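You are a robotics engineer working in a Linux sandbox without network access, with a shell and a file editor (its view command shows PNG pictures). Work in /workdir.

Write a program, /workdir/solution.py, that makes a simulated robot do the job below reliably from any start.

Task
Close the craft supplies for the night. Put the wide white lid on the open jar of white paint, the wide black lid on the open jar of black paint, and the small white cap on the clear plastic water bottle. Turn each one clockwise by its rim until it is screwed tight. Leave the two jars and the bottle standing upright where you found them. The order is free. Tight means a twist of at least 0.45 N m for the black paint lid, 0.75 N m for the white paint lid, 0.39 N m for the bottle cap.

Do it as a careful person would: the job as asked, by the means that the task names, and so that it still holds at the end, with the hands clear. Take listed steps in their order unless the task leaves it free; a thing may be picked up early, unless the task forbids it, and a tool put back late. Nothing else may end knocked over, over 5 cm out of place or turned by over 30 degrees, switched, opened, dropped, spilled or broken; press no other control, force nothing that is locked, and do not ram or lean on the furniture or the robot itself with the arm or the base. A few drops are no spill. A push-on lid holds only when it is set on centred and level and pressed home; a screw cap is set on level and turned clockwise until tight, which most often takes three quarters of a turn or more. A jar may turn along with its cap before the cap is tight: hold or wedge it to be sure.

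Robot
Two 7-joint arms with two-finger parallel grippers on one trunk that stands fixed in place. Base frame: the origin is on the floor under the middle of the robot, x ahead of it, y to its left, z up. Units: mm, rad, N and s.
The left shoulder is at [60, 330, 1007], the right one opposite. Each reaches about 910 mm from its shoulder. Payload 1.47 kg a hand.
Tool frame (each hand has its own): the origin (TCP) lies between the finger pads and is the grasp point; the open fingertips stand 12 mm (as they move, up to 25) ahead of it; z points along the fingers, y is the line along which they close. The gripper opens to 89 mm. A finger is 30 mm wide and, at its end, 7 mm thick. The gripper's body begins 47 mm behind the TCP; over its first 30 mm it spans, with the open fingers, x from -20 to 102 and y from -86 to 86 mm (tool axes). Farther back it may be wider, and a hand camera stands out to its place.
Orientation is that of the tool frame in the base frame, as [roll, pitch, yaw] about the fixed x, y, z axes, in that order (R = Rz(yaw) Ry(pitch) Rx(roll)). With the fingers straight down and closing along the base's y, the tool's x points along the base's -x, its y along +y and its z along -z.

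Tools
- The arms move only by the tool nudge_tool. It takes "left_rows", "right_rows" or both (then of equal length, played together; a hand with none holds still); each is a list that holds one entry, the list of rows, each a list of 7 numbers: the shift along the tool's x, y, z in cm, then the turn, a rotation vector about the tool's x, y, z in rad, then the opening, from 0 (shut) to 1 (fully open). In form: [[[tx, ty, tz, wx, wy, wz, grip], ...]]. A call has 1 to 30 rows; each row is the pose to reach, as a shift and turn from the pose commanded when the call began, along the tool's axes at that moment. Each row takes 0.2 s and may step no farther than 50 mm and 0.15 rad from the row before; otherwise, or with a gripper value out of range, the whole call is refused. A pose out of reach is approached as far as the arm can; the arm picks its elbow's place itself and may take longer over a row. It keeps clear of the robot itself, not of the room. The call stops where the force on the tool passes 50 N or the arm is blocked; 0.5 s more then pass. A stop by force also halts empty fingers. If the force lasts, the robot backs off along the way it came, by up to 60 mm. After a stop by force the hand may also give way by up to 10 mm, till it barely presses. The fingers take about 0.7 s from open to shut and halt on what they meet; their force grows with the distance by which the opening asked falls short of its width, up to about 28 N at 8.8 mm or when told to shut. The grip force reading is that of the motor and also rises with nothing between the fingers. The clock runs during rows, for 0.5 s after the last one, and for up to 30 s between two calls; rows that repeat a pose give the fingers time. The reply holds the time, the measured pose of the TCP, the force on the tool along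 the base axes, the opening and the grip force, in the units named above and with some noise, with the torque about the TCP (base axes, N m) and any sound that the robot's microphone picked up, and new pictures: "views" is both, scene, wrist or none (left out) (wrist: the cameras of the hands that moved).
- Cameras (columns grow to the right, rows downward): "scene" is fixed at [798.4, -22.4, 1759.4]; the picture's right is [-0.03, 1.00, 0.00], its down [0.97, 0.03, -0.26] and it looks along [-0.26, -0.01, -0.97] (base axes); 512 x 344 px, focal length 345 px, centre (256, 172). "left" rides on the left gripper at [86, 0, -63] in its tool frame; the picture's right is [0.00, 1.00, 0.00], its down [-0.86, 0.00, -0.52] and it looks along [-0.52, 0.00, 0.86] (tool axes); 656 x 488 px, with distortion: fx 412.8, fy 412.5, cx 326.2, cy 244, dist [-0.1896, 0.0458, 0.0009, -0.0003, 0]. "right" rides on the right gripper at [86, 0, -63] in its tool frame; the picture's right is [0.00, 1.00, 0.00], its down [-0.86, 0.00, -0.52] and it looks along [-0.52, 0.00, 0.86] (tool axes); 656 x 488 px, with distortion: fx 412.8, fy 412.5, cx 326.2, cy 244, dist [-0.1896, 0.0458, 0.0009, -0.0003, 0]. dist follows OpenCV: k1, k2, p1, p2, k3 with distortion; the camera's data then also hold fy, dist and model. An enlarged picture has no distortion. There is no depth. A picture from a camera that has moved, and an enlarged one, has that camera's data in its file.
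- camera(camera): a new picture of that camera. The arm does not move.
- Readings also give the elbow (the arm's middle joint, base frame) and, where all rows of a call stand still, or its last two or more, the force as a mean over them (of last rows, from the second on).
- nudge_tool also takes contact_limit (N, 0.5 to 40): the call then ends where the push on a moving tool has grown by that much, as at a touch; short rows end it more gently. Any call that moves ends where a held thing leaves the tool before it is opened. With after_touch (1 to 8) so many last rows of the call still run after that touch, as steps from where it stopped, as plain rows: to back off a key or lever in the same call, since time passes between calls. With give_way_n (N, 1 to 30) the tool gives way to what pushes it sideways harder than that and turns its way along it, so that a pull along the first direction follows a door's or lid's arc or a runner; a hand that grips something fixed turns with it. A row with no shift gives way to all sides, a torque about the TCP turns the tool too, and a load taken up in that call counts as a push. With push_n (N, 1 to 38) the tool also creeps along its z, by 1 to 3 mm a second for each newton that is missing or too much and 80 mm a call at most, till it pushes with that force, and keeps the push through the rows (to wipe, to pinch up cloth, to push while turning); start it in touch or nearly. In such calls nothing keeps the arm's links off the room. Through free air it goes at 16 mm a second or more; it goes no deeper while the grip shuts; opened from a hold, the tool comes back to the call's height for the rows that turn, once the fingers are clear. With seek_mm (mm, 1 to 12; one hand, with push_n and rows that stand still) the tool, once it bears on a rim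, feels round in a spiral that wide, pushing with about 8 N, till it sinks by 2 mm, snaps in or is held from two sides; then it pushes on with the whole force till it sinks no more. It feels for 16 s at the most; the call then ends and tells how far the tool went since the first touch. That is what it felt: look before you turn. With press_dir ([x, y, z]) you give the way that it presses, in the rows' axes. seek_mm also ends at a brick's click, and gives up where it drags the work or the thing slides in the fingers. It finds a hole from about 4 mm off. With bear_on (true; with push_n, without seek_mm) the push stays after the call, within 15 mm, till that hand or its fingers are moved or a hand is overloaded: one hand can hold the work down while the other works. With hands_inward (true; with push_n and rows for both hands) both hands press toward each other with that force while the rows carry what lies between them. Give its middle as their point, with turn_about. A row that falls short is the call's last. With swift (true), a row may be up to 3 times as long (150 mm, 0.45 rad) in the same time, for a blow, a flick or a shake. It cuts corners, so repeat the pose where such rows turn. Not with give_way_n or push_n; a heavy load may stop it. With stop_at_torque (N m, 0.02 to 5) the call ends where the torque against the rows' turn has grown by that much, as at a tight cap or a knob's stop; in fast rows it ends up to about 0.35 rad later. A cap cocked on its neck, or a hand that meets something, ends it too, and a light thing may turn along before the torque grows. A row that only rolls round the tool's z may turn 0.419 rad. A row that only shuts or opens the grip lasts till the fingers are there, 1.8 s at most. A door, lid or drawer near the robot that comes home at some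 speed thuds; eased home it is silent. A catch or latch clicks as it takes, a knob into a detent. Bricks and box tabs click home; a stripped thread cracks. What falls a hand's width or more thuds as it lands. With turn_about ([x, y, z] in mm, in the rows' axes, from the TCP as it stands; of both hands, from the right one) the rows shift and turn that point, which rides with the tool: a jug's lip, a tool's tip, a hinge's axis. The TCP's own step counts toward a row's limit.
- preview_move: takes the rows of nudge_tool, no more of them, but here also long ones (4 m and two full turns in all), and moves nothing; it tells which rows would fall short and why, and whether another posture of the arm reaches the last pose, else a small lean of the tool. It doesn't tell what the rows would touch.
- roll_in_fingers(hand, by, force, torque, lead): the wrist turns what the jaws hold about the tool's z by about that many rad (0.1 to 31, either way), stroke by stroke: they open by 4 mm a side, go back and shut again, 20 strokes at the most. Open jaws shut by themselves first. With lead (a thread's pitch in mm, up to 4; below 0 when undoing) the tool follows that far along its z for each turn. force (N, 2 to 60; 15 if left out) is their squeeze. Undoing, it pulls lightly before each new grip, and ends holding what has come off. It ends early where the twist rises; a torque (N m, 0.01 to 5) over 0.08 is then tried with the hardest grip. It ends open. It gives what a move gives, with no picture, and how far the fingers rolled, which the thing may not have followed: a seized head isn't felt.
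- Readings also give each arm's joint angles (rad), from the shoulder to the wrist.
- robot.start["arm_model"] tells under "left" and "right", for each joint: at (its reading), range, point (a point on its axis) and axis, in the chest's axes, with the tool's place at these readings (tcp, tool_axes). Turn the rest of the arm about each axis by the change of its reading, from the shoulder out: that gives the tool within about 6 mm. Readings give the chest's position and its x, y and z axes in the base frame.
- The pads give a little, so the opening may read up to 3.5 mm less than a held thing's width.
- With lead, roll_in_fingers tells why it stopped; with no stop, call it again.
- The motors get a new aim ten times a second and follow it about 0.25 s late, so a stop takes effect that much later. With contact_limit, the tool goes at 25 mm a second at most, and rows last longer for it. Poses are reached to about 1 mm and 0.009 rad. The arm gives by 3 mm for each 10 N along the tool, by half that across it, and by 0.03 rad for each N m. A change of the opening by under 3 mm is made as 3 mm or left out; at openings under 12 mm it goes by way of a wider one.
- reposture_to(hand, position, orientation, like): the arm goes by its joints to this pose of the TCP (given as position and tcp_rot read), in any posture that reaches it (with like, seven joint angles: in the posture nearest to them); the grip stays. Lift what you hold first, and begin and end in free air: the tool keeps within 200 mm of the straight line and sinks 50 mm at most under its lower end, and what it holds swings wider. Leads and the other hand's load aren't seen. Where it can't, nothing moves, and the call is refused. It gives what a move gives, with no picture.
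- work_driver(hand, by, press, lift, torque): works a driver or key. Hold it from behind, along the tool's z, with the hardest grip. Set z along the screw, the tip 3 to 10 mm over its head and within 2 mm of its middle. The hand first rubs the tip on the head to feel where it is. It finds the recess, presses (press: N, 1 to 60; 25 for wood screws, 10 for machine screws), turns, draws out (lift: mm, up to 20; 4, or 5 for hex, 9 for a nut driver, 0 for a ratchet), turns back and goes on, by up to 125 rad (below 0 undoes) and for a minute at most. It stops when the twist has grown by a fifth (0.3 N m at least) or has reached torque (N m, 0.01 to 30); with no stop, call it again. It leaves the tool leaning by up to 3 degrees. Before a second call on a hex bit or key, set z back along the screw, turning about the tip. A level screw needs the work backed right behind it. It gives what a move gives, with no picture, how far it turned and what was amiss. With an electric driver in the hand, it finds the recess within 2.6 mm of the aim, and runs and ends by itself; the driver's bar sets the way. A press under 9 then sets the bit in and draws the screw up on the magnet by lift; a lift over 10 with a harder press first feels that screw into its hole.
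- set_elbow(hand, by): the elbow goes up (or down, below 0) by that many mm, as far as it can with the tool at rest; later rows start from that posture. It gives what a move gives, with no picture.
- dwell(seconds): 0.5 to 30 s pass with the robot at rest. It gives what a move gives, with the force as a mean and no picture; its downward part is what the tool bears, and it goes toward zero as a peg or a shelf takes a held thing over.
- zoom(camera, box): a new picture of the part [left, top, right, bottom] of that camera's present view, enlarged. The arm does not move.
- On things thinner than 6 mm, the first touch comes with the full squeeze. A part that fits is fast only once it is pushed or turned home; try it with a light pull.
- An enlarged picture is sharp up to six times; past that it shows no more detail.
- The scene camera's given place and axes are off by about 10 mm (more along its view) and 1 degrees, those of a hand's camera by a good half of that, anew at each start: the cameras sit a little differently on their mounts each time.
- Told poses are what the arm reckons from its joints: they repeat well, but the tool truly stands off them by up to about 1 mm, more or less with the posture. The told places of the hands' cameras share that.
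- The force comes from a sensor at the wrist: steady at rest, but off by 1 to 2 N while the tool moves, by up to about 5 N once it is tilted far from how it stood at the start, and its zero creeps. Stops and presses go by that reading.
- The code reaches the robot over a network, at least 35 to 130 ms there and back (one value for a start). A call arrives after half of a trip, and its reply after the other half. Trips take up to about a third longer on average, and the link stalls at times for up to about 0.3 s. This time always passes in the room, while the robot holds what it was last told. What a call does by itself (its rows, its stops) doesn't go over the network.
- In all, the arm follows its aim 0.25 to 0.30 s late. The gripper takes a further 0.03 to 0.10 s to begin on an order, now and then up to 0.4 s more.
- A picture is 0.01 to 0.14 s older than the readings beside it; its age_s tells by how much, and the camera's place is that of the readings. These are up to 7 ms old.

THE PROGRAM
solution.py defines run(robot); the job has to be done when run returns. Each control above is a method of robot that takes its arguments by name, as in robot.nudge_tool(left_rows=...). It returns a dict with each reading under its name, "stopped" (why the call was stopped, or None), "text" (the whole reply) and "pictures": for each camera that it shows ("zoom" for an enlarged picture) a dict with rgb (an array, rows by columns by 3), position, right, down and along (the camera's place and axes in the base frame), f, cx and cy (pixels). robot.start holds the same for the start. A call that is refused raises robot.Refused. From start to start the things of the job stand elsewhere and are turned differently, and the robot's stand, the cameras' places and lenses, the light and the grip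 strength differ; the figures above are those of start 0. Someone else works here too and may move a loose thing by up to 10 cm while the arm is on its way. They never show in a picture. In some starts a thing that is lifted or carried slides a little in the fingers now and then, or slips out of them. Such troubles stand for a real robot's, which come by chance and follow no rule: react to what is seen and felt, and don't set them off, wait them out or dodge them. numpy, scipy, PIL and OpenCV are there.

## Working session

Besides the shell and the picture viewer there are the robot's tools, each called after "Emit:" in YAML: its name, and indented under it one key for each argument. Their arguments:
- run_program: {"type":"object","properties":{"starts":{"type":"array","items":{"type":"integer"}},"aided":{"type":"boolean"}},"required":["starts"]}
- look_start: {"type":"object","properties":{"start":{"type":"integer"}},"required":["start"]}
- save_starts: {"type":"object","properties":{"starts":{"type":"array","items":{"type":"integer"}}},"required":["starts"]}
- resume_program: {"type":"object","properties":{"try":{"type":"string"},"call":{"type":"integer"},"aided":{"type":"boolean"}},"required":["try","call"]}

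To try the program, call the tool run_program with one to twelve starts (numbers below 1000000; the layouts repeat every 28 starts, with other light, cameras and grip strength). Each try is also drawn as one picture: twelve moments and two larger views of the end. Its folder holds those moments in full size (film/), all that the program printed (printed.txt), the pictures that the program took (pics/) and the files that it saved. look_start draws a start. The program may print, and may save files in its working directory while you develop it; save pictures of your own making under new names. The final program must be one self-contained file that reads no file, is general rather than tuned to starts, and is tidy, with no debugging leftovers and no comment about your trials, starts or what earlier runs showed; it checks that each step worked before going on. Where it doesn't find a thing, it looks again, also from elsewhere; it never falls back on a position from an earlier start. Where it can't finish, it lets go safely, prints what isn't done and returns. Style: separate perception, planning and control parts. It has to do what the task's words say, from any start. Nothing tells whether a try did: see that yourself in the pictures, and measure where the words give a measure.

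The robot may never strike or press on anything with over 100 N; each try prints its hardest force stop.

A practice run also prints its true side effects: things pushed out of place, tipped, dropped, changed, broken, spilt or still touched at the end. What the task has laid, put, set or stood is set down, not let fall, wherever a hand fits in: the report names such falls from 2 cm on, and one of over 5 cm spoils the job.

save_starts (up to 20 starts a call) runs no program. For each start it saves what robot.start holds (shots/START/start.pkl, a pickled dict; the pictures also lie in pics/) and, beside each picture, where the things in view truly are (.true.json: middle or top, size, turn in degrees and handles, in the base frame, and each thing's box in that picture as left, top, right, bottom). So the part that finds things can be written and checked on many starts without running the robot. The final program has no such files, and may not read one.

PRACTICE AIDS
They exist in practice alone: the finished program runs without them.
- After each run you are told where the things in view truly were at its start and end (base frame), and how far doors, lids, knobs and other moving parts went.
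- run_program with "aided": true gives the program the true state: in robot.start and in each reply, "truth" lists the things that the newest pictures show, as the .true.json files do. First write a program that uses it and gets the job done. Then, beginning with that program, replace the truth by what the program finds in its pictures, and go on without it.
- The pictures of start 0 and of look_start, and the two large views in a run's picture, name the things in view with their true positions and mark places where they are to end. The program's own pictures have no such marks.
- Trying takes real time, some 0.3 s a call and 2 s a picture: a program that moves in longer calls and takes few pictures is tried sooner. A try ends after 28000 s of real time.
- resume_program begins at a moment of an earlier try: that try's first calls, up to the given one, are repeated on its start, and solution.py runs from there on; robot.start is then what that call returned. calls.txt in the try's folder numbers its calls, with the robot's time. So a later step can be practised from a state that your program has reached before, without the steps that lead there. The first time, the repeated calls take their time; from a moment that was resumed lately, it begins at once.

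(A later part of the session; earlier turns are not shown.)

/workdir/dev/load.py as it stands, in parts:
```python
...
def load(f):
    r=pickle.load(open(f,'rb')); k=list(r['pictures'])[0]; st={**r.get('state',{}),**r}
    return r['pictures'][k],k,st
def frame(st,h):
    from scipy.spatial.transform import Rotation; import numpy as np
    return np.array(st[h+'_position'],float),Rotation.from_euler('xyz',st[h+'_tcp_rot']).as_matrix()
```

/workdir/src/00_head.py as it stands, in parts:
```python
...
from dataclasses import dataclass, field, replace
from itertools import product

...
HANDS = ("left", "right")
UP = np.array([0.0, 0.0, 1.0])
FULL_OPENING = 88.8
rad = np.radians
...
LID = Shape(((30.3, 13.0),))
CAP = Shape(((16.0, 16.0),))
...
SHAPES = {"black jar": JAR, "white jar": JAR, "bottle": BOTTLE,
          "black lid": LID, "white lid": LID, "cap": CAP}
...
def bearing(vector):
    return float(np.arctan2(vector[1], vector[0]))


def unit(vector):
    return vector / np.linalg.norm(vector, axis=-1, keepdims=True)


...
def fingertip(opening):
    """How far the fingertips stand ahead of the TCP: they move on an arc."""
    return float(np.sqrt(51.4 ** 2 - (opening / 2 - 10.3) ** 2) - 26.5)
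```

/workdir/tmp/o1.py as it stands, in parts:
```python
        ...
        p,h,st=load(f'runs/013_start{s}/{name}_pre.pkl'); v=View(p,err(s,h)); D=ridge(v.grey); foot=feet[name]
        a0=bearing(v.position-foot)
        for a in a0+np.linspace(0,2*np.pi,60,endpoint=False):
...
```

View /workdir/tmp/m.png

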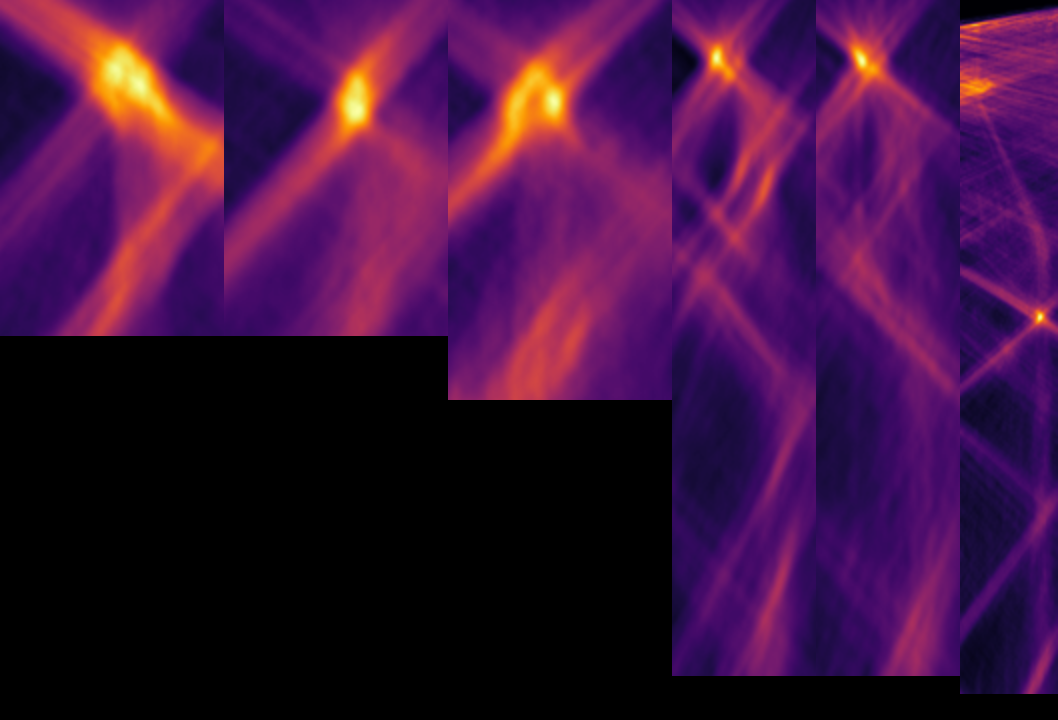

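View /workdir/tmp/m1.png

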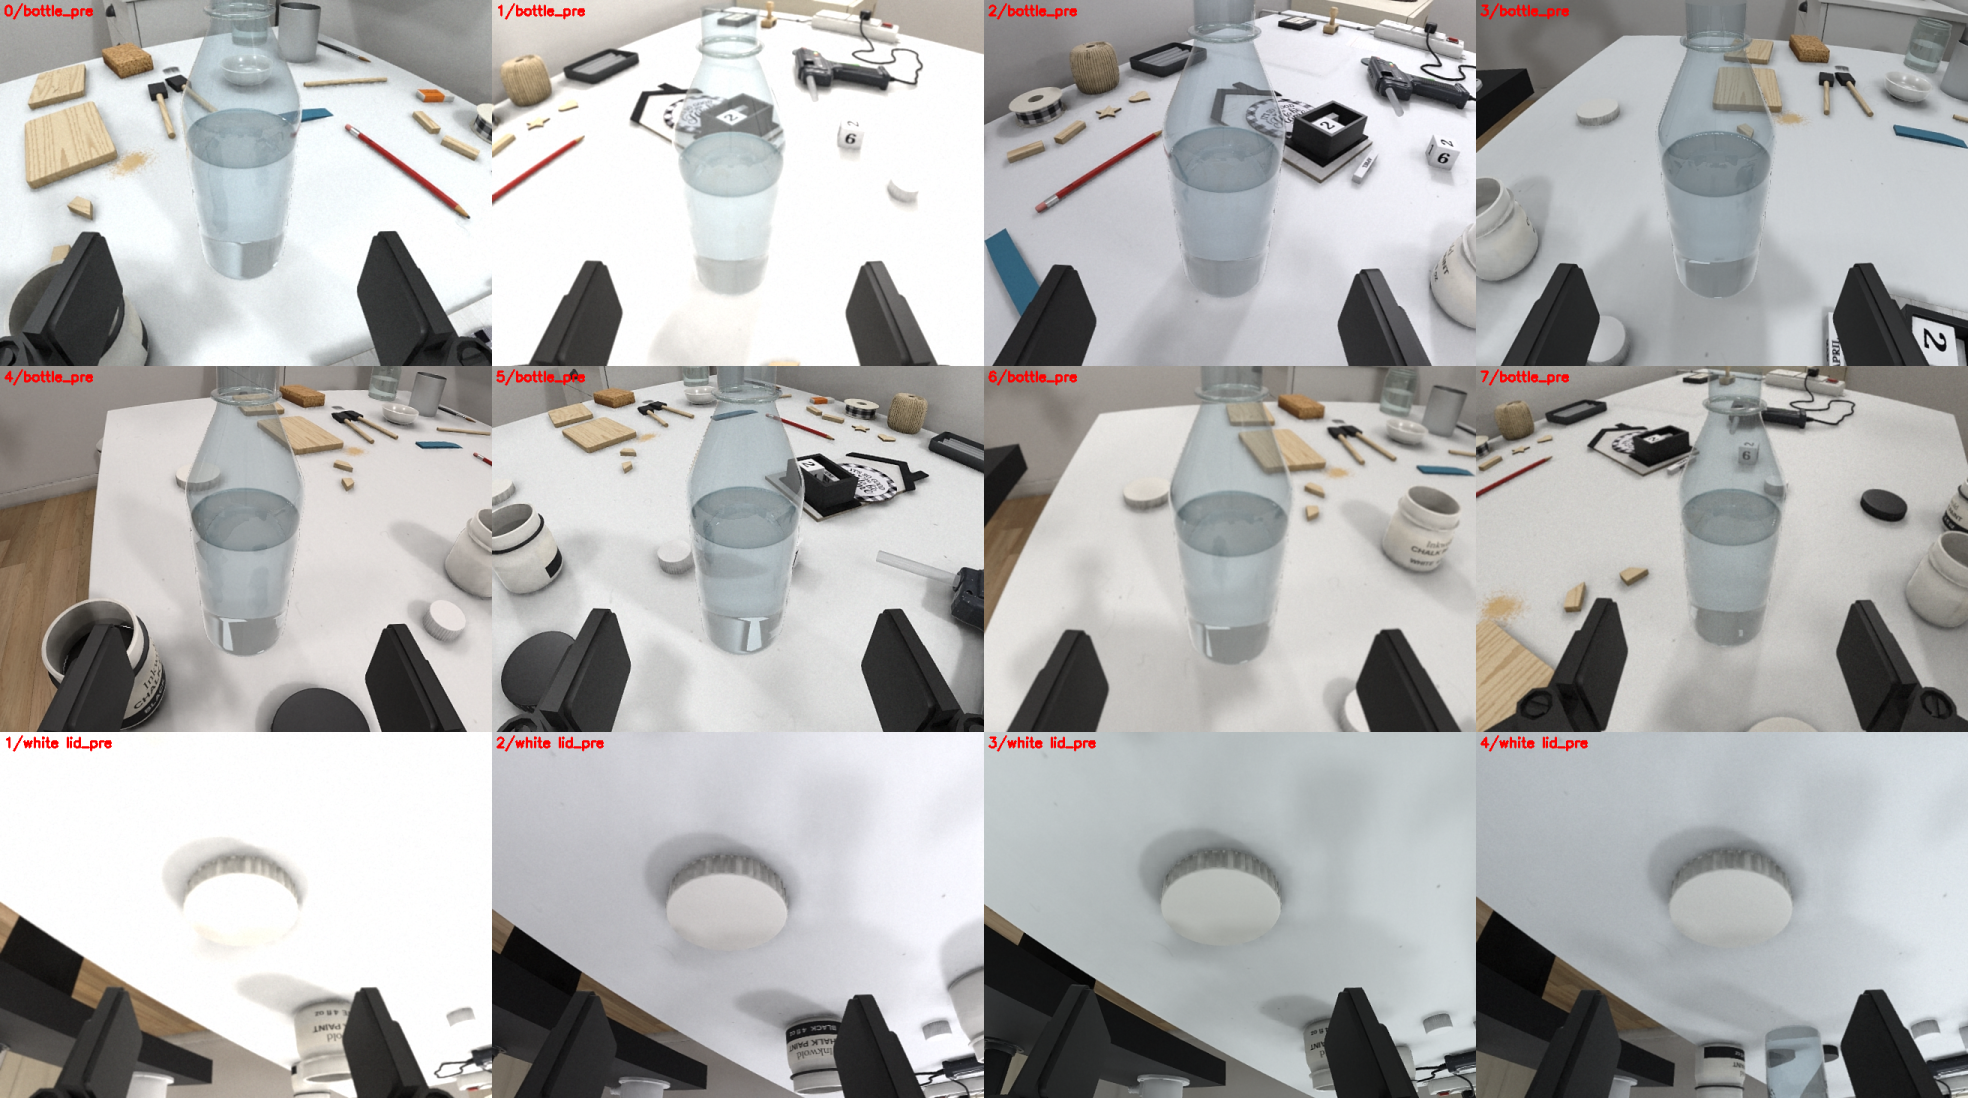

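```bash
cd /workdir && cat > src/10_view.py <<'E'
# =============================================================================
# Perception: pictures and cameras
# =============================================================================

class View:
    """A picture with its camera.  The error is the mount's shift and turn, in the camera's axes."""

    def __init__(self, picture, error=np.zeros(6)):
        self.rgb = np.asarray(picture["rgb"], np.float32)
        self.grey = self.rgb.mean(2)
        axes = np.array([picture["right"], picture["down"], picture["along"]], float).T
        self.told = np.array(picture["position"], float), Rotation.from_matrix(axes).as_matrix()
        self.focal = np.array([picture["f"], picture.get("fy") or picture["f"]])
        self.centre = np.array([picture["cx"], picture["cy"]]) - 0.5
        self.lens = np.zeros(5) if picture.get("dist") is None else np.array(picture["dist"], float)
        self.size = np.array(self.grey.shape[::-1])
        self.correct(error)

    def correct(self, error):
        position, axes = self.told
        self.position = position + axes @ error[:3]
        self.axes = axes @ Rotation.from_rotvec(error[3:]).as_matrix()
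        return self

    def project(self, points):
        """Pixels of points; those far outside the field of view land outside the picture."""
        local = (points - self.position) @ self.axes
        x, y = np.moveaxis(local[..., :2] / np.maximum(local[..., 2:], 1e-3), -1, 0)
        k1, k2, p1, p2, k3 = self.lens
        r2 = np.minimum(x * x + y * y, 2.0)
        scale = 1 + r2 * (k1 + r2 * (k2 + r2 * k3))
        bent = np.stack([x * scale + 2 * p1 * x * y + p2 * (r2 + 2 * x * x),
                         y * scale + 2 * p2 * x * y + p1 * (r2 + 2 * y * y)], -1)
        return np.clip(bent * self.focal + self.centre, -9999, 9999)

    def point_at(self, pixel, z):
        """The point at a height that a pixel shows; for pictures without distortion."""
        ray = self.axes @ np.r_[(pixel - self.centre) / self.focal, 1.0]
        return self.position + ray * (z - self.position[2]) / ray[2]

    def shows(self, points, border=3):
        pixels = self.project(points)
        return ((pixels > border) & (pixels < self.size - border)).all(-1)

    def normals(self, points, tangents):
        """Directions in the picture that cross the edges, from their left to their right."""
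        along = unit(self.project(points + 0.1 * tangents) - self.project(points) + 1e-9)
        return np.stack([-along[:, 1], along[:, 0]], -1)

    def grain(self, point):
        """Millimetres per pixel at a point."""
        return float((point - self.position) @ self.axes[:, 2] / self.focal[0])

    @cached_property
    def edges(self):
        """Vectors toward the bright side of sharp edges, up to 1 long; soft shading gives none."""
        fine, coarse = gradient(blurred(self.grey, 0.9)), gradient(blurred(self.grey, 3.0))
        slope = np.linalg.norm(fine, axis=2) + 1e-6
        sharp = np.maximum(slope - np.linalg.norm(coarse, axis=2), 0)
        return fine * (np.log1p(sharp / 0.7) / 4 / slope)[..., None]


def sample(image, pixels):
    """Values between the pixels, for a table of places; zero outside the picture."""
    return cv2.remap(image, pixels.astype(np.float32), None, cv2.INTER_LINEAR)


def blurred(image, sigma):
    return cv2.GaussianBlur(image, (0, 0), sigma)


def gradient(image):
    return np.dstack([cv2.Sobel(image, cv2.CV_32F, *order, scale=1 / 8) for order in ((1, 0), (0, 1))])


def table_grid(z, step):
    """Points all over the work area; rows run along x and columns along y."""
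    xs, ys = (np.arange(low, high, step) for low, high in WORK_AREA)
    return np.stack(np.broadcast_arrays(xs[:, None], ys, z), -1)


def zoom_boxes(view, table):
    """Parts of the scene picture that cover the work area at about a millimetre per pixel."""
    pixels = view.project(table_grid(table, 20.0)).reshape(-1, 2)
    low, high = np.maximum(pixels.min(0), 0), np.minimum(pixels.max(0), view.size)
    size = np.minimum(view.size * 1.15 * view.focal[0] / (view.position[2] - table), high - low)
    counts = np.ceil((high - low - 8) / (size - 8)).astype(int)
    corners = product(*(np.linspace(*limits) for limits in zip(low, high - size, counts)))
    return [[*map(float, corner), *map(float, corner + size)] for corner in corners]


def overhead_picture(views, table):
    """What a camera at the same place would see looking straight down, a pixel to the millimetre."""
    grid, position = table_grid(table, 1.0), views[0].position
    total, weights = 0.0, 1e-9
    for view in views:
        pixels = view.project(grid)
        weight = np.clip(np.minimum(pixels, view.size - 1 - pixels).min(-1), 0, 16).astype(np.float32)
        total, weights = total + weight[..., None] * sample(view.rgb, pixels), weights + weight
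    return {"rgb": total / weights[..., None], "position": position, "right": (0, 1, 0), "down": (1, 0, 0),
            "along": (0, 0, -1), "f": position[2] - table,
            "cx": position[1] - grid[0, 0, 1] + 0.5, "cy": position[0] - grid[0, 0, 0] + 0.5}


# =============================================================================
# Perception: where the cameras truly sit
# =============================================================================

# Straight stretches of a finger's outline as its camera sees it, from the pad's middle at the tip.
FINGER_OUTLINE = (((15.75, 7.05, -15), (15.75, 7.05, -5)), ((14.36, 5.9, -0.8), (14.36, 3.6, -0.8)),
                  ((10, 0.2, -1), (-10, 0.2, -1)), ((-15, 0.2, -6), (-15, 0.2, -24)))
HAND_MOUNT_SPREAD = np.r_[4.0, 4.0, 8.0, [rad(0.55)] * 3]
SCENE_MOUNT_SPREAD = np.r_[8.0, 8.0, 18.0, [rad(1.0)] * 3]


def finger_edges(opening):
    """Points on the fingers' outline in the tool frame, and tangents that have the finger at their left."""
    corners = np.array(FINGER_OUTLINE) + [0.0, opening / 2, fingertip(opening)]
    points = np.concatenate([np.linspace(a, b, 10) for a, b in corners])
    tangents = np.repeat(unit(corners[:, 1] - corners[:, 0]), 10, 0)
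    mirror = np.array([1.0, -1.0, 1.0])
    return np.vstack([points, points * mirror]), np.vstack([tangents, -tangents * mirror])


def rising_edges(grey, pixels, normals, reach):
    """How far along each normal the picture turns from dark to bright, and how sharply."""
    steps = np.linspace(-reach, reach, 4 * reach + 1)
    slopes = np.gradient(sample(grey, pixels[:, None] + steps[:, None] * normals[:, None]), steps, axis=1)
    peak, near = slopes.max(1), np.abs(steps - steps[slopes.argmax(1)][:, None]) < 2.1
    weights = np.maximum(slopes - 0.6 * peak[:, None], 0) * near
    return (weights @ steps) / (weights.sum(1) + 1e-9), peak


def mount_from_fingers(shots):
    """A hand camera's mount error from (view, tool frame, opening) shots of its own fingers, or None."""
    spread = np.r_[HAND_MOUNT_SPREAD, 0.3, [0.25] * len(shots)]

    def outlines(guess):
        error = guess * spread
        for (view, (tcp, tool), opening), play in zip(shots, error[7:]):
            points, tangents = finger_edges(opening + play)
            yield view.correct(error[:6]), points @ tool.T + tcp, tangents @ tool.T

    def misses(guess):
        pixels = np.vstack([view.project(points) for view, points, _ in outlines(guess)])
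        return (((pixels - found) * normals).sum(1) + guess[6] * spread[6])[clear]

    guess = np.zeros(len(spread))
    for reach in (48, 36, 24, 12, 6, 3, 3):
        rows = []
        for view, points, tangents in outlines(guess):
            pixels, normals = view.project(points), view.normals(points, tangents)
            offsets, sharpness = rising_edges(blurred(view.grey, max(0.7, reach / 12)), pixels, normals, reach)
            rows.append((pixels + offsets[:, None] * normals, normals,
                         (sharpness > 0.4 * np.percentile(sharpness, 70)) & view.shows(points)))
        found, normals, clear = map(np.concatenate, zip(*rows))
        guess = least_squares(lambda x: np.r_[misses(x) / max(0.25, reach / 10), x], guess,
                              loss="soft_l1", f_scale=1.5).x
    return (guess * spread)[:6] if (np.abs(misses(guess)) < 0.8).sum() > 0.6 * len(clear) else None
E
cat > src/20_things.py <<'E'
# =============================================================================
# Perception: the things of the job
# =============================================================================

@dataclass(frozen=True)
class Ring:
    """A level circle that shows as an edge.  Tone: 1 brighter inside, -1 darker, 0 either."""
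    radius: float
    height: float
    tone: int
    behind: bool = True


@dataclass(frozen=True)
class Looks:
    """The edges of a thing: rings, the plainest first, and walls as (radius, bottom, top, tone)."""
    rings: tuple
    walls: tuple = ()

    def raised(self, by):
        return Looks(tuple(replace(ring, height=ring.height + by) for ring in self.rings),
                     tuple((radius, low + by, high + by, tone) for radius, low, high, tone in self.walls))

    def edges_from(self, eye):
        """Points, tangents and tones of the edges that show to an eye, in the thing's own frame."""
        facing, distance = bearing(eye), np.hypot(*eye[:2])
        rows = []
        for ring in self.rings:
            for angle in np.linspace(0, 2 * np.pi, 64, endpoint=False):
                out = np.array([np.cos(angle), np.sin(angle), 0])
                if ring.behind or distance * np.cos(angle - facing) > ring.radius:
                    rows.append((ring.radius * out + ring.height * UP, np.cross(UP, out), ring.tone))
        for (radius, low, high, tone), side in product(self.walls, (1, -1)):
            if distance > 2 * radius:
                angle = facing + side * np.arccos(radius / distance)
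                out = np.array([np.cos(angle), np.sin(angle), 0])
                rows += [(radius * out + z * UP, side * UP, tone) for z in np.arange(low, high, 3.0)]
        return tuple(map(np.array, zip(*rows)))


def lid_looks(shape, tone):
    return Looks((Ring(shape.radius - 0.3, shape.height - 0.3, tone), Ring(shape.radius, 0.0, min(tone, 0), False)),
                 ((shape.radius, 2.0, shape.height, min(tone, 0)),))


JAR_LOOKS = Looks((Ring(25.0, 65.7, -1), Ring(27.2, 65.7, 1)))
LOOKS = {"black jar": JAR_LOOKS, "white jar": JAR_LOOKS,
         "bottle": Looks((Ring(30.9, 104.8, -1), Ring(30.0, 1.0, -1, False))),
         "black lid": lid_looks(LID, -1), "white lid": lid_looks(LID, 1), "cap": lid_looks(CAP, 1)}


def fit_scores(view, looks, feet, axes=np.eye(3)):
    """How well the picture's edges agree with the thing at each of some places close together."""
    middle = feet.mean(0)
    points, tangents, tones = looks.edges_from((view.position - middle) @ axes)
    points = points @ axes.T
    inward = -view.normals(middle + points, tangents @ axes.T).astype(np.float32)
    edges = sample(view.edges, view.project(feet[:, None] + points))
    across = (edges * inward).sum(-1)
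    agreement = np.maximum(np.where(tones == 0, np.abs(across), tones * across), 0)
    return (agreement ** 3 / ((edges ** 2).sum(-1) + 1e-9)).mean(1)


def lattice(centre, directions, reach, step):
    """Points round a centre, along some directions."""
    line = step * np.arange(-np.ceil(reach / step), np.ceil(reach / step) + 1)
    return centre + np.array(list(product(line, repeat=len(directions)))) @ np.array(directions)


def fit_place(view, looks, guess, reach, directions=np.eye(3)[:2], axes=np.eye(3)):
    """The best foot within reach of a guess, along the given directions, and its score."""
    step = 1.4 * view.grain(guess + looks.rings[0].height * UP)
    patch = min(reach, 12.0)
    centres = lattice(guess, directions, reach - patch, 2 * patch)
    tried = [lattice(centre, directions, patch, step) for centre in centres]
    scores = np.concatenate([fit_scores(view, looks, feet, axes) for feet in tried])
    best = np.vstack(tried)[scores.argmax()]
    for step in (step / 3, step / 9):
        feet = lattice(best, directions, 3 * step, step)
        scores = fit_scores(view, looks, feet, axes)
        best = feet[scores.argmax()]
    return best, float(scores.max())
E
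sed -i 's/^from itertools import product/from functools import cached_property\nfrom itertools import product/; s/^FULL_OPENING = 88.8/FULL_OPENING = 88.8\nWORK_AREA = ((230.0, 990.0), (-420.0, 420.0))/' src/00_head.py
cat > tmp/o2.py <<'E'
import sys; sys.path.insert(0,'dev'); from load import *
exec(src('00','10','20')); np.set_printoptions(precision=1,suppress=True,linewidth=200)
def cal(s,h):
    a=[load(f'runs/013_start{s}/over_{h}_{k}.pkl') for k in range(3)]
    p=dict(a[1][0]); p['rgb']=np.maximum(a[0][0]['rgb'],a[1][0]['rgb'])
    return mount_from_fingers([(View(p),frame(a[1][2],h),a[1][2][h+'_width']),(View(a[2][0]),frame(a[2][2],h),a[2][2][h+'_width'])])
if __name__=='__main__':
  t=time.time(); E={(s,h):cal(s,h) for s in range(12) for h in HANDS}; print(time.time()-t,[k for k,v in E.items() if v is None]); pickle.dump(E,open('tmp/cal2.pk','wb'))
  for name in SHAPES:
    out=[]; t=time.time()
    for s in range(12):
        feet=pickle.load(open(f'runs/013_start{s}/feet.pk','rb'))
        if not os.path.exists(f'runs/013_start{s}/{name}_pre.pkl'): continue
        p,h,st=load(f'runs/013_start{s}/{name}_pre.pkl'); v=View(p,E[s,h]); o,R=frame(st,h)
        f,sc=fit_place(v,LOOKS[name],feet[name]+[9,-7,0],30); f3,sc3=fit_place(v,LOOKS[name],f,3,np.eye(3))
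        fw=unit(np.r_[(feet[name]-v.position)[:2],0]); B=np.array([fw,np.cross(UP,fw)])
        out.append(np.r_[B@(f-feet[name]),sc*10,R.T@(f3-feet[name]),(f3-feet[name])[2],sc3*10,h=='left'])
    out=np.array(out); print(name,'%.1fs'%(time.time()-t)); print(np.c_[out.T,out.mean(0),out.std(0)])
E
python3 tmp/o2.py
```

```text
3.280547857284546 []
black jar 4.2s
[[-1.4 -0.8  0.6  0.1 -0.5  0.8  0.1  0.2 -0.5 -1.9  0.3  0.7 -0.2  0.8]
 [ 0.8 -0.2 -1.7  0.2  0.6  0.3 -0.3  0.1  0.1  0.8 -1.2 -0.7 -0.1  0.7]
 [ 5.7  6.9  6.2  5.7  6.1  5.5  5.6  6.6  5.3  4.7  5.3  4.9  5.7  0.6]
 [-1.  -0.8  0.1  0.1 -0.4  0.7 -0.8  0.4 -0.5  1.4  0.  -1.7 -0.2  0.8]
 [-0.8  0.2  1.7 -0.1 -0.6 -0.3 -0.3  0.1 -0.   0.7  1.2 -0.8  0.1  0.8]
 [-0.2  0.2  0.8 -0.   0.  -0.3  1.2 -1.3  0.2  0.9  0.4  2.2  0.3  0.8]
 [-0.8 -0.8 -0.2  0.1 -0.4  0.8 -1.2  1.3 -0.6 -0.9 -0.1 -2.2 -0.4  0.9]
 [ 5.9  7.   6.2  5.7  6.2  5.6  5.9  7.   5.3  4.9  5.3  5.8  5.9  0.6]
 [ 0.   0.   1.   0.   0.   0.   0.   0.   0.   1.   0.   0.   0.2  0.4]]
white jar 4.1s
[[-1.   1.3 -0.7 -0.1  0.1 -0.2  1.  -0.3  0.7 -0.3 -0.1 -2.7 -0.2  1. ]
 [ 1.   1.3  0.2  0.  -0.3 -0.6  0.8 -0.3  0.6  0.9 -0.4  1.7  0.4  0.7]
 [ 4.5  4.5  4.4  4.8  5.3  4.5  4.2  4.4  4.5  4.4  4.4  4.1  4.5  0.3]
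 [-0.8  0.1  0.8 -0.1 -0.4 -0.1  0.9 -0.7 -0.6 -0.1 -0.3 -1.6 -0.3  0.7]
 [-0.9  1.2  0.2 -0.  -0.2  0.6 -0.8  0.4  0.6 -0.9  0.4 -1.8 -0.1  0.8]
 [ 0.  -2.4 -0.2  0.1  0.5 -0.1 -0.1  0.9 -0.3 -0.2  0.7 -1.3 -0.2  0.9]
 [-0.8  2.4  0.2 -0.2 -0.6 -0.1  0.9 -1.   0.3  0.  -0.6 -1.  -0.   0.9]
 [ 4.7  5.2  4.4  4.8  5.5  4.5  4.4  4.5  4.5  4.4  4.4  4.5  4.6  0.3]
 [ 1.   0.   1.   0.   0.   1.   0.   1.   0.   1.   1.   1.   0.6  0.5]]
bottle 2.3s
[[-1.  -2.1 -1.3  1.1 -0.7  0.3  1.3 -0.6  1.   2.8  0.4 -1.2 -0.   1.3]
 [ 0.7  0.  -1.2  0.4  0.3  0.5  1.  -0.4 -0.4  1.  -0.4  2.2  0.3  0.9]
 [ 4.5  2.4  2.6  4.9  5.3  5.4  4.4  4.8  3.7  2.9  3.9  3.5  4.   1. ]
 [-1.  -3.2 -2.4 -0.1 -0.6 -0.1  0.3 -0.8 -0.2  1.6 -0.7 -1.1 -0.7  1.2]
 [-0.8 -0.4  2.2 -0.4 -0.3 -0.5 -1.   0.4  0.4 -0.9  0.4 -2.3 -0.3  1. ]
 [ 0.2  1.6  2.4  1.5  0.2  0.6  1.1  0.6  1.4  1.1  1.5  0.3  1.   0.6]
 [-1.  -3.4 -2.8 -0.3 -0.7 -0.2  0.1 -0.9 -0.5  1.4 -1.  -1.1 -0.9  1.2]
 [ 5.   3.7  4.6  5.   5.5  5.4  4.4  5.1  3.7  3.4  4.1  3.7  4.5  0.7]
 [ 0.   1.   1.   0.   0.   0.   0.   1.   1.   1.   1.   1.   0.6  0.5]]
black lid 3.1s
[[-0.9  2.5 -0.5  0.3 -0.4  1.4 -2.6  2.8  0.4  2.   1.5 -2.   0.4  1.7]
 [-1.6 -0.5 -1.3  0.9 -1.6  1.1  0.9 -0.5  0.2 -1.6  1.4 -1.5 -0.3  1.1]
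 [ 6.3  5.5  5.6  6.2  6.3  6.3  3.9  5.3  5.2  5.   5.5  4.4  5.4  0.7]
 [ 0.7 -1.1  0.3 -0.1  0.4 -1.2  0.4 -1.6 -0.4 -1.  -1.9 -0.2 -0.5  0.8]
 [-1.7 -0.3 -1.3  1.  -1.7  1.1  0.9 -0.4  0.2 -1.3  1.3 -1.7 -0.3  1.1]
 [-0.1 -1.3  0.2 -0.4 -0.2  0.2  2.  -0.9  0.3 -1.1  1.5  2.2  0.2  1.1]
 [-0.2  1.6 -0.3  0.4  0.1  0.2 -2.   1.4 -0.1  1.4 -0.7 -2.  -0.   1.1]
 [ 6.3  6.4  5.6  6.2  6.3  6.3  5.3  6.   5.2  5.9  5.7  5.5  5.9  0.4]
 [ 0.   0.   0.   0.   0.   0.   0.   0.   0.   0.   0.   0.   0.   0. ]]
white lid 2.8s
[[ 0.5 -2.2 -2.3 -1.8 -0.5 -1.7  0.1 -0.2  0.4 -0.6 -1.2 -3.3 -1.1  1.2]
 [ 0.2  0.8  0.6 -0.5  0.7  0.4  0.   0.6  0.8  0.4  0.  -0.3  0.3  0.4]
 [ 3.3  3.3  3.   3.   3.2  3.4  3.3  3.3  3.5  2.8  3.6  2.8  3.2  0.2]
 [-0.5  2.2  1.4  1.1  0.5  1.1 -0.1 -0.3 -0.  -0.   0.5  1.6  0.6  0.8]
 [ 0.2  0.8  0.5 -0.4  0.7  0.5 -0.   0.7  0.9  0.5  0.  -0.8  0.3  0.5]
 [ 0.  -1.3  1.1  0.8 -0.1  0.6  0.2  1.1 -0.5  1.3  1.3  2.   0.5  0.9]
 [ 0.1  0.4 -1.5 -1.2 -0.1 -0.9 -0.1 -0.9  0.5 -1.2 -1.4 -2.4 -0.7  0.9]
 [ 3.3  3.3  3.6  3.5  3.2  3.6  3.3  3.4  3.6  3.   4.1  3.7  3.5  0.3]
 [ 1.   1.   1.   1.   1.   1.   1.   1.   1.   1.   1.   1.   1.   0. ]]
cap 2.9s
[[-0.5  2.  -0.6  0.3 -0.5 -1.6  2.6 -0.6  1.5  1.4 -1.5  0.2  1.4]
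 [-1.4 -0.2 -1.7  1.2 -2.   1.1 -0.4 -0.9 -1.   1.5 -1.7 -0.5  1.2]
 [ 3.2  3.6  3.6  3.6  3.7  2.4  4.   3.   3.6  3.2  3.2  3.4  0.4]
 [-0.4 -2.6 -0.7 -1.4 -0.8 -0.4 -2.6 -1.3 -1.7 -2.9 -0.9 -1.4  0.9]
 [-1.5 -0.1 -1.7  1.1 -1.9  0.8 -0.5 -1.3 -1.   1.4 -2.1 -0.6  1.2]
 [ 2.1  2.2  2.2  2.1  2.2  3.7  1.2  3.1  1.2  3.6  4.5  2.6  1. ]
 [-1.8 -1.2 -1.9 -1.5 -1.8 -3.4 -0.3 -2.5 -0.5 -2.4 -3.9 -1.9  1.1]
 [ 3.4  3.7  3.8  3.9  4.1  3.   4.   3.3  3.6  3.5  4.   3.7  0.3]
 [ 0.   0.   0.   0.   0.   0.   0.   0.   0.   0.   0.   0.   0. ]]
```

```bash
cd /workdir && python3 - <<'E'
import sys; sys.path.insert(0,'dev'); from load import *
import numpy as np,cv2
for s in (0,5,10,11):
    for h in ('left','right'):
        print(s,h,[load(f'runs/013_start{s}/over_{h}_{k}.pkl')[2][h+'_width'] for k in range(3)], {k:v for k,v in load(f'runs/013_start{s}/over_{h}_0.pkl')[0].items() if k in('f','fy','cx','cy','dist')})
exec(src('00','10','20')); E=pickle.load(open('tmp/cal2.pk','rb')); ims=[]
for s,h in ((11,'left'),(11,'right')):
  for k in (1,2):
    p,_,st=load(f'runs/013_start{s}/over_{h}_{k}.pkl'); v=View(p,E[s,h]); o,R=frame(st,h); P,T=finger_edges(st[h+'_width']); im=cv2.resize(v.rgb[:,:,::-1].astype(np.uint8),None,fx=1.5,fy=1.5)
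    for q in v.project(P@R.T+o): cv2.circle(im,tuple(((q+.5)*1.5*16-8).astype(int)),16,(0,0,255),-1,cv2.LINE_AA,4)
    ims.append(im[350:])
cv2.imwrite('tmp/m.png',np.vstack([np.hstack(ims[:2]),np.hstack(ims[2:])]))
E
```

```text
0 left [88.8, 88.8, 35.6] {'f': 412.8, 'cx': 326.2, 'cy': 244.0, 'fy': 412.5, 'dist': array([-0.1896,  0.0458,  0.0009, -0.0003,  0.    ])}
0 right [88.8, 88.8, 35.6] {'f': 412.8, 'cx': 326.2, 'cy': 244.0, 'fy': 412.5, 'dist': array([-0.1896,  0.0458,  0.0009, -0.0003,  0.    ])}
5 left [88.9, 88.9, 35.6] {'f': 412.8, 'cx': 326.2, 'cy': 244.0, 'fy': 412.5, 'dist': array([-0.1896,  0.0458,  0.0009, -0.0003,  0.    ])}
5 right [88.9, 88.9, 35.6] {'f': 412.8, 'cx': 326.2, 'cy': 244.0, 'fy': 412.5, 'dist': array([-0.1896,  0.0458,  0.0009, -0.0003,  0.    ])}
10 left [88.7, 88.7, 35.6] {'f': 412.8, 'cx': 326.2, 'cy': 244.0, 'fy': 412.5, 'dist': array([-0.1896,  0.0458,  0.0009, -0.0003,  0.    ])}
10 right [88.7, 88.7, 36.0] {'f': 412.8, 'cx': 326.2, 'cy': 244.0, 'fy': 412.5, 'dist': array([-0.1896,  0.0458,  0.0009, -0.0003,  0.    ])}
11 left [88.9, 88.9, 35.6] {'f': 412.8, 'cx': 326.2, 'cy': 244.0, 'fy': 412.5, 'dist': array([-0.1896,  0.0458,  0.0009, -0.0003,  0.    ])}
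11 right [88.9, 88.9, 35.6] {'f': 412.8, 'cx': 326.2, 'cy': 244.0, 'fy': 412.5, 'dist': array([-0.1896,  0.0458,  0.0009, -0.0003,  0.    ])}
```

View /workdir/tmp/m.png

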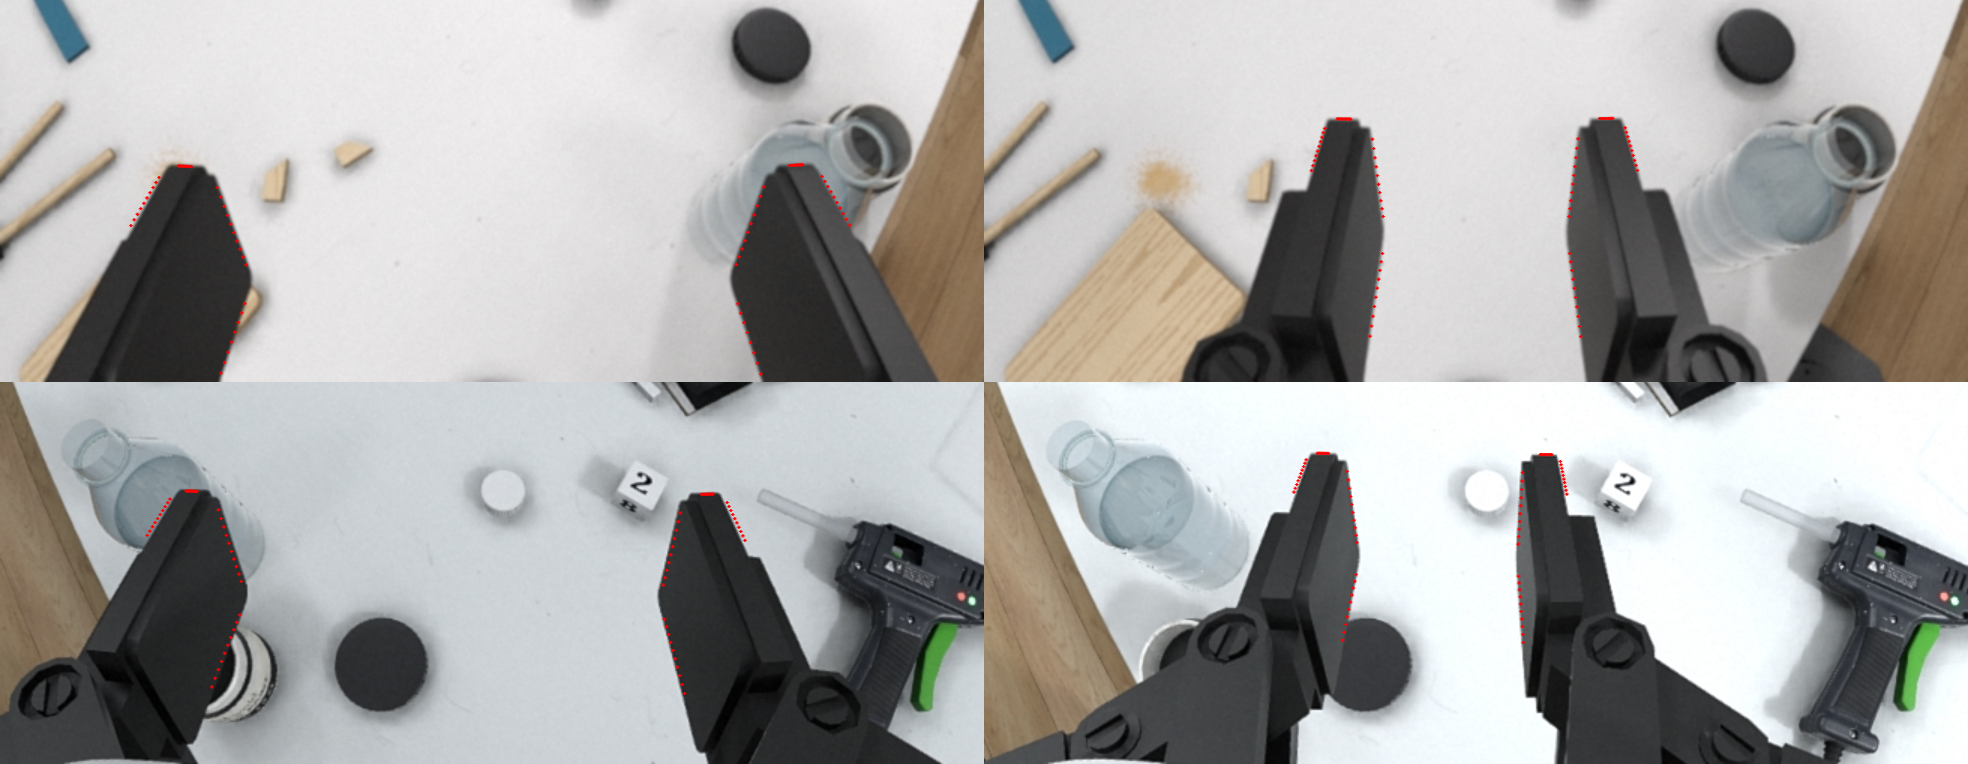

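```bash
cd /workdir && cat > tmp/c2.py <<'E'
import sys; sys.path.insert(0,'dev'); from load import *
code=src('00','10','20')
np_=__import__('numpy'); np_.set_printoptions(precision=2,suppress=True,linewidth=200)
variants={'base':code,'play':code.replace("[0.25] * len(shots)","[2.0] * len(shots)"),
 'focal':code.replace("[0.25] * len(shots)]","[0.25] * len(shots), 0.03]").replace("            points, tangents = finger_edges(opening + play)\n","            points, tangents = finger_edges(opening + play); view.focal=np.array([412.8,412.5])*(1+error[-1])\n"),
 'k1':code.replace("[0.25] * len(shots)]","[0.25] * len(shots), 0.05]").replace("            points, tangents = finger_edges(opening + play)\n","            points, tangents = finger_edges(opening + play); view.lens[0]=-0.1896+error[-1]\n")}
for name,c in variants.items():
    c=c.replace("    return (guess * spread)[:6] if","    return guess*spread, np.sqrt(np.mean(np.minimum(misses(guess)**2,1)))\n    return (guess * spread)[:6] if"); G={}; exec(c,G); View=G['View']; np=np_
    print(name); tot=[]
    for s in range(12):
      for h in ('left','right'):
        a=[load(f'runs/013_start{s}/over_{h}_{k}.pkl') for k in range(3)]
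        p=dict(a[1][0]); p['rgb']=np.maximum(a[0][0]['rgb'],a[1][0]['rgb'])
        e,r=G['mount_from_fingers']([(View(p),frame(a[1][2],h),a[1][2][h+'_width']),(View(a[2][0]),frame(a[2][2],h),a[2][2][h+'_width'])]); tot.append(np.r_[r,e[6:]])
        if s in(11,): print('  ',s,h,e[:3],np.degrees(e[3:6]),e[6:],'%.2f'%r)
    print(np.array(tot).T[[0,2,3,-1] if name!='base' else [0]])
E
python3 tmp/c2.py
```

```text
base
   11 left [1.45 0.92 5.78] [ 1.1  -0.84  0.21] [-0.19 -0.49 -0.06] 0.43
   11 right [  7.41   7.05 -13.1 ] [ 0.73 -0.13 -0.27] [-0.23 -1.18 -0.73] 0.21
[[0.32 0.14 0.18 0.09 0.26 0.14 0.11 0.09 0.24 0.14 0.17 0.22 0.16 0.31 0.16 0.21 0.11 0.12 0.23 0.09 0.11 0.22 0.43 0.21]]
play
   11 left [1.45 0.51 6.52] [ 0.81 -0.84  0.21] [-0.35 -0.89 -0.28] 0.43
   11 right [  7.28   6.58 -12.34] [ 0.48 -0.1  -0.28] [-0.36 -1.58 -0.97] 0.21
[[ 0.32  0.15  0.18  0.09  0.26  0.14  0.11  0.09  0.23  0.14  0.17  0.22  0.16  0.3   0.16  0.21  0.11  0.11  0.23  0.1   0.11  0.22  0.43  0.21]
 [ 0.17 -0.01 -0.32  0.24 -0.26 -0.33  0.31  0.11  0.26 -0.05 -0.1   0.05  0.    0.03  0.1  -0.18  0.14  0.19  0.08 -0.19  0.08 -0.44 -0.89 -1.58]
 [-0.03 -0.06 -0.09  0.   -0.19 -0.27 -0.08  0.    0.32 -0.01 -0.12  0.06  0.06  0.01 -0.07 -0.17  0.03  0.22  0.01 -0.21 -0.22 -0.6  -0.28 -0.97]
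 [-0.03 -0.06 -0.09  0.   -0.19 -0.27 -0.08  0.    0.32 -0.01 -0.12  0.06  0.06  0.01 -0.07 -0.17  0.03  0.22  0.01 -0.21 -0.22 -0.6  -0.28 -0.97]]
focal
   11 left [1.48 1.11 7.78] [ 1.23 -0.86  0.22] [-0.29 -0.4  -0.03 -0.02] 0.42
   11 right [  7.32   6.99 -11.06] [ 0.7  -0.09 -0.28] [-0.33 -1.19 -0.75 -0.02] 0.21
[[ 0.32  0.14  0.18  0.09  0.26  0.13  0.11  0.09  0.23  0.14  0.17  0.22  0.16  0.3   0.16  0.21  0.11  0.11  0.23  0.09  0.11  0.22  0.42  0.21]
 [ 0.11  0.   -0.16  0.15 -0.13 -0.13  0.22  0.06  0.07 -0.05 -0.03  0.02 -0.01  0.09  0.07 -0.08  0.08  0.07  0.03 -0.1   0.08 -0.19 -0.4  -1.19]
 [-0.06 -0.04 -0.   -0.05 -0.11 -0.16 -0.12 -0.03  0.21 -0.01 -0.08  0.05  0.06  0.03 -0.07 -0.12  0.    0.15 -0.01 -0.16 -0.22 -0.45 -0.03 -0.75]
 [ 0.01  0.01 -0.01  0.   -0.   -0.01  0.    0.    0.01  0.   -0.    0.01  0.01 -0.01  0.01  0.    0.    0.01  0.   -0.    0.01 -0.   -0.02 -0.02]]
k1
   11 left [1.45 0.99 5.76] [ 1.14 -0.84  0.21] [-0.18 -0.38 -0.04 -0.  ] 0.43
   11 right [  7.3    8.33 -13.94] [ 1.37 -0.04 -0.27] [-0.07 -0.34 -0.45 -0.03] 0.18
[[ 0.26  0.13  0.18  0.08  0.26  0.13  0.11  0.1   0.2   0.14  0.17  0.21  0.12  0.3   0.15  0.21  0.09  0.1   0.19  0.09  0.11  0.22  0.43  0.18]
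 [ 0.85  0.17 -0.36  0.04 -0.38  0.07  0.12  0.07 -0.17 -0.02 -0.08 -0.25  0.38 -0.23  0.21 -0.23 -0.11  0.27 -0.46 -0.12  0.34 -0.35 -0.38 -0.34]
 [ 0.06 -0.04 -0.05 -0.06 -0.16 -0.13 -0.12 -0.03  0.22 -0.   -0.09 -0.    0.12 -0.01 -0.06 -0.14 -0.04  0.19 -0.11 -0.17 -0.15 -0.47 -0.04 -0.45]
 [-0.03 -0.01  0.01  0.01  0.01 -0.01  0.   -0.    0.01 -0.    0.    0.01 -0.02  0.01 -0.01  0.01  0.01 -0.01  0.02  0.   -0.01  0.01 -0.   -0.03]]
```

```bash
cd /workdir && sed -i 's/\[0.25\] \* len(shots)/[0.5] * len(shots)/' src/10_view.py && cat >> src/20_things.py <<'E'


def ring_candidates(view, ring, table, count=8):
    """In an overhead view, the feet of the places where most of such a ring shows."""
    radius = ring.radius / view.grain((table + ring.height) * UP)
    offsets = np.dstack(np.mgrid[-45:46, -45:46][::-1])
    distance = np.linalg.norm(offsets, axis=2) + 1e-6
    band = np.exp(-(distance - radius) ** 2 / 2)
    kernel = -ring.tone * offsets * (band / band.sum() / distance)[..., None]
    edges = view.edges / np.maximum(np.linalg.norm(view.edges, axis=2, keepdims=True), 0.3)
    scores = sum(cv2.filter2D(edges[..., i], -1, kernel[..., i]) for i in (0, 1))
    peaks = np.argwhere(scores == cv2.dilate(scores, np.ones((21, 21))))
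    peaks = peaks[np.argsort(-scores[tuple(peaks.T)])[:count]]
    return [(view.point_at(peak[::-1], table + ring.height) - ring.height * UP, scores[tuple(peak)]) for peak in peaks]


def disc_colours(view, centre, inner, outer):
    """The colours on a level ring-shaped patch."""
    angles, radii = np.meshgrid(np.linspace(0, 2 * np.pi, 40, endpoint=False), np.linspace(inner, outer, 6))
    points = centre + radii[..., None] * np.stack([np.cos(angles), np.sin(angles), 0 * angles], -1)
    return sample(view.rgb, view.project(points)).reshape(-1, 3)


def table_colour(view):
    """The colour of the bare table: the commonest among the bright ones."""
    bright = view.grey >= 0.85 * np.percentile(view.grey, 90)
    return np.median(view.rgb[bright], 0)
E
cat > tmp/s1.py <<'E'
import sys; sys.path.insert(0,'dev'); from load import *
exec(src('00','10','20')); np.set_printoptions(precision=2,suppress=True,linewidth=200)
def mosaic(d): return overhead_picture([View(load(f)[0]) for f in sorted(glob.glob(d+'/zoom*.pkl'))],760.)
if __name__=='__main__':
  T={n:[] for n in SHAPES}; F={n:[] for n in SHAPES}; ims=[]
  for s in range(12):
    d=f'runs/013_start{s}'; feet=pickle.load(open(d+'/feet.pk','rb')); v=View(mosaic(d)); white=table_colour(v); im=v.rgb[:,:,::-1].astype(np.uint8).copy()
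    for name in SHAPES:
        ring=LOOKS[name].rings[0]
        for foot,sc in ring_candidates(v,ring,760.):
            c=foot+ring.height*UP; r=ring.radius
            inner=disc_colours(v,c,0.15*r,0.8*r)/white; g=inner.mean(1); rim=(disc_colours(v,c,25.8,26.4)/white).mean(1); wall=(disc_colours(v,c,21,23.5)/white).mean(1)
            ft=[sc,*np.percentile(g,[10,50,90]),np.median(rim),np.median(wall),np.median((inner[:,2]-inner[:,0])/(g+.05))]
            ok=np.linalg.norm(foot-feet[name])<45 and not any(t[-1]==s for t in T[name])
            (T if ok else F)[name].append(ft+[s])
            if ok: cv2.circle(im,tuple(v.project(c).round().astype(int)),int(r+6),(0,0,255),2)
    ims.append(cv2.resize(im,None,fx=0.58,fy=0.58,interpolation=cv2.INTER_AREA))
  for n in SHAPES:
    t=np.array(T[n]); f=np.array(F[n]); print(n,len(t),'  score p10 p50 p90 rim wall blue'); print(' min',t.min(0)); print(' max',t.max(0)); f=f[np.argsort(-f[:,0])]; print(' false',f[[0,5,11,12,18,24,30]])
  cv2.imwrite('tmp/m.png',np.vstack([np.hstack(ims[i:i+4]) for i in (0,4,8)]))
E
time python3 tmp/s1.py
```

```text
black jar 12   score p10 p50 p90 rim wall blue
 min [ 0.54  0.07  0.1   0.12  0.61  0.09 -0.04  0.  ]
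 max [ 0.87  0.11  0.13  0.79  1.02  0.26 -0.02 11.  ]
 false [[ 0.9   0.6   0.71  0.8   0.92  0.62 -0.05 10.  ]
 [ 0.8   0.62  0.72  0.8   0.96  0.63 -0.05  4.  ]
 [ 0.48  0.75  1.03  1.03  0.94  0.87 -0.01  0.  ]
 [ 0.48  0.74  1.02  1.03  0.93  0.86 -0.01  4.  ]
 [ 0.44  0.75  1.02  1.03  0.92  0.85 -0.01  3.  ]
 [ 0.43  0.51  0.91  1.08  0.92  0.88 -0.   10.  ]
 [ 0.41  0.52  0.94  1.07  0.89  0.85  0.   11.  ]]
white jar 11   score p10 p50 p90 rim wall blue
 min [ 0.64  0.51  0.65  0.74  0.92  0.59 -0.06  0.  ]
 max [ 0.9   0.63  0.73  0.84  1.01  0.66 -0.05 11.  ]
 false [[ 0.87  0.1   0.12  0.13  0.98  0.1  -0.04 10.  ]
 [ 0.77  0.09  0.11  0.12  0.94  0.09 -0.03 11.  ]
 [ 0.54  0.09  0.12  0.79  0.61  0.2  -0.03  6.  ]
 [ 0.48  0.75  1.03  1.03  0.94  0.87 -0.01  0.  ]
 [ 0.45  0.72  1.03  1.03  0.93  0.86 -0.01  2.  ]
 [ 0.43  0.23  0.24  0.25  0.27  0.24  0.    6.  ]
 [ 0.41  0.7   0.78  0.84  0.79  0.75 -0.29  1.  ]]
bottle 12   score p10 p50 p90 rim wall blue
 min [0.62 0.59 0.72 0.74 0.69 0.71 0.07 0.  ]
 max [ 0.91  0.72  0.77  0.81  0.73  0.75  0.08 11.  ]
 false [[ 0.81  0.99  1.01  1.02  0.96  1.01 -0.04  5.  ]
 [ 0.68  0.99  0.99  1.    0.99  0.99 -0.04  3.  ]
 [ 0.56  0.11  0.13  0.93  0.72  0.33 -0.03  5.  ]
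 [ 0.56  0.09  0.12  0.82  0.63  0.24 -0.04 11.  ]
 [ 0.5   0.24  0.25  0.26  0.27  0.25  0.01  9.  ]
 [ 0.46  0.22  0.23  0.24  0.26  0.23  0.01  3.  ]
 [ 0.43  0.21  0.22  0.22  0.26  0.22  0.01  4.  ]]
black lid 12   score p10 p50 p90 rim wall blue
 min [0.64 0.2  0.21 0.22 0.21 0.21 0.   0.  ]
 max [ 0.91  0.24  0.25  0.26  0.25  0.25  0.01 11.  ]
 false [[ 0.7   0.08  0.12  0.8   0.63  0.33 -0.03  6.  ]
 [ 0.49  0.08  0.11  0.73  0.66  0.1  -0.04  2.  ]
 [ 0.46  0.21  0.21  0.63  0.43  0.22  0.01  7.  ]
 [ 0.45  0.1   0.12  0.47  0.44  0.12 -0.04  3.  ]
 [ 0.41  0.21  0.41  0.68  0.58  0.44  0.04  4.  ]
 [ 0.39  0.74  0.98  1.04  0.94  0.93 -0.01 10.  ]
 [ 0.38  0.74  0.96  1.03  0.93  0.94 -0.    1.  ]]
white lid 12   score p10 p50 p90 rim wall blue
 min [ 0.49  0.92  0.94  0.97  0.96  0.96 -0.04  0.  ]
 max [ 0.9   1.    1.01  1.02  1.01  1.01 -0.04 11.  ]
 false [[ 0.84  0.6   0.71  0.77  0.87  0.6  -0.06  5.  ]
 [ 0.72  0.1   0.12  0.16  0.74  0.09 -0.05  4.  ]
 [ 0.57  0.6   0.7   0.79  0.82  0.66 -0.05  2.  ]
 [ 0.56  0.08  0.13  0.14  0.55  0.1  -0.04  0.  ]
 [ 0.51  0.68  0.77  0.89  0.78  0.76 -0.05  0.  ]
 [ 0.42  0.73  0.77  0.79  0.74  0.75  0.07  3.  ]
 [ 0.37  0.63  0.72  0.78  0.98  0.65 -0.05  6.  ]]
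cap 12   score p10 p50 p90 rim wall blue
 min [ 0.78  0.95  0.95  0.97  0.91  0.84 -0.01  0.  ]
 max [ 0.92  1.03  1.04  1.04  0.96  0.89 -0.01 11.  ]
 false [[ 0.65  0.49  1.03  1.07  0.16  0.21  0.    4.  ]
 [ 0.62  0.47  1.04  1.09  0.22  0.22  0.    9.  ]
 [ 0.59  0.34  1.04  1.1   0.19  0.21  0.    1.  ]
 [ 0.59  0.19  1.05  1.09  0.9   0.86  0.    2.  ]
 [ 0.55  0.29  1.02  1.08  0.88  0.79  0.    5.  ]
 [ 0.53  0.76  0.77  0.78  0.74  0.74  0.07 10.  ]
 [ 0.5   0.65  0.7   0.78  0.81  0.63 -0.05  9.  ]]
real	0m8.687s
user	0m8.677s
sys	0m0.372s
```

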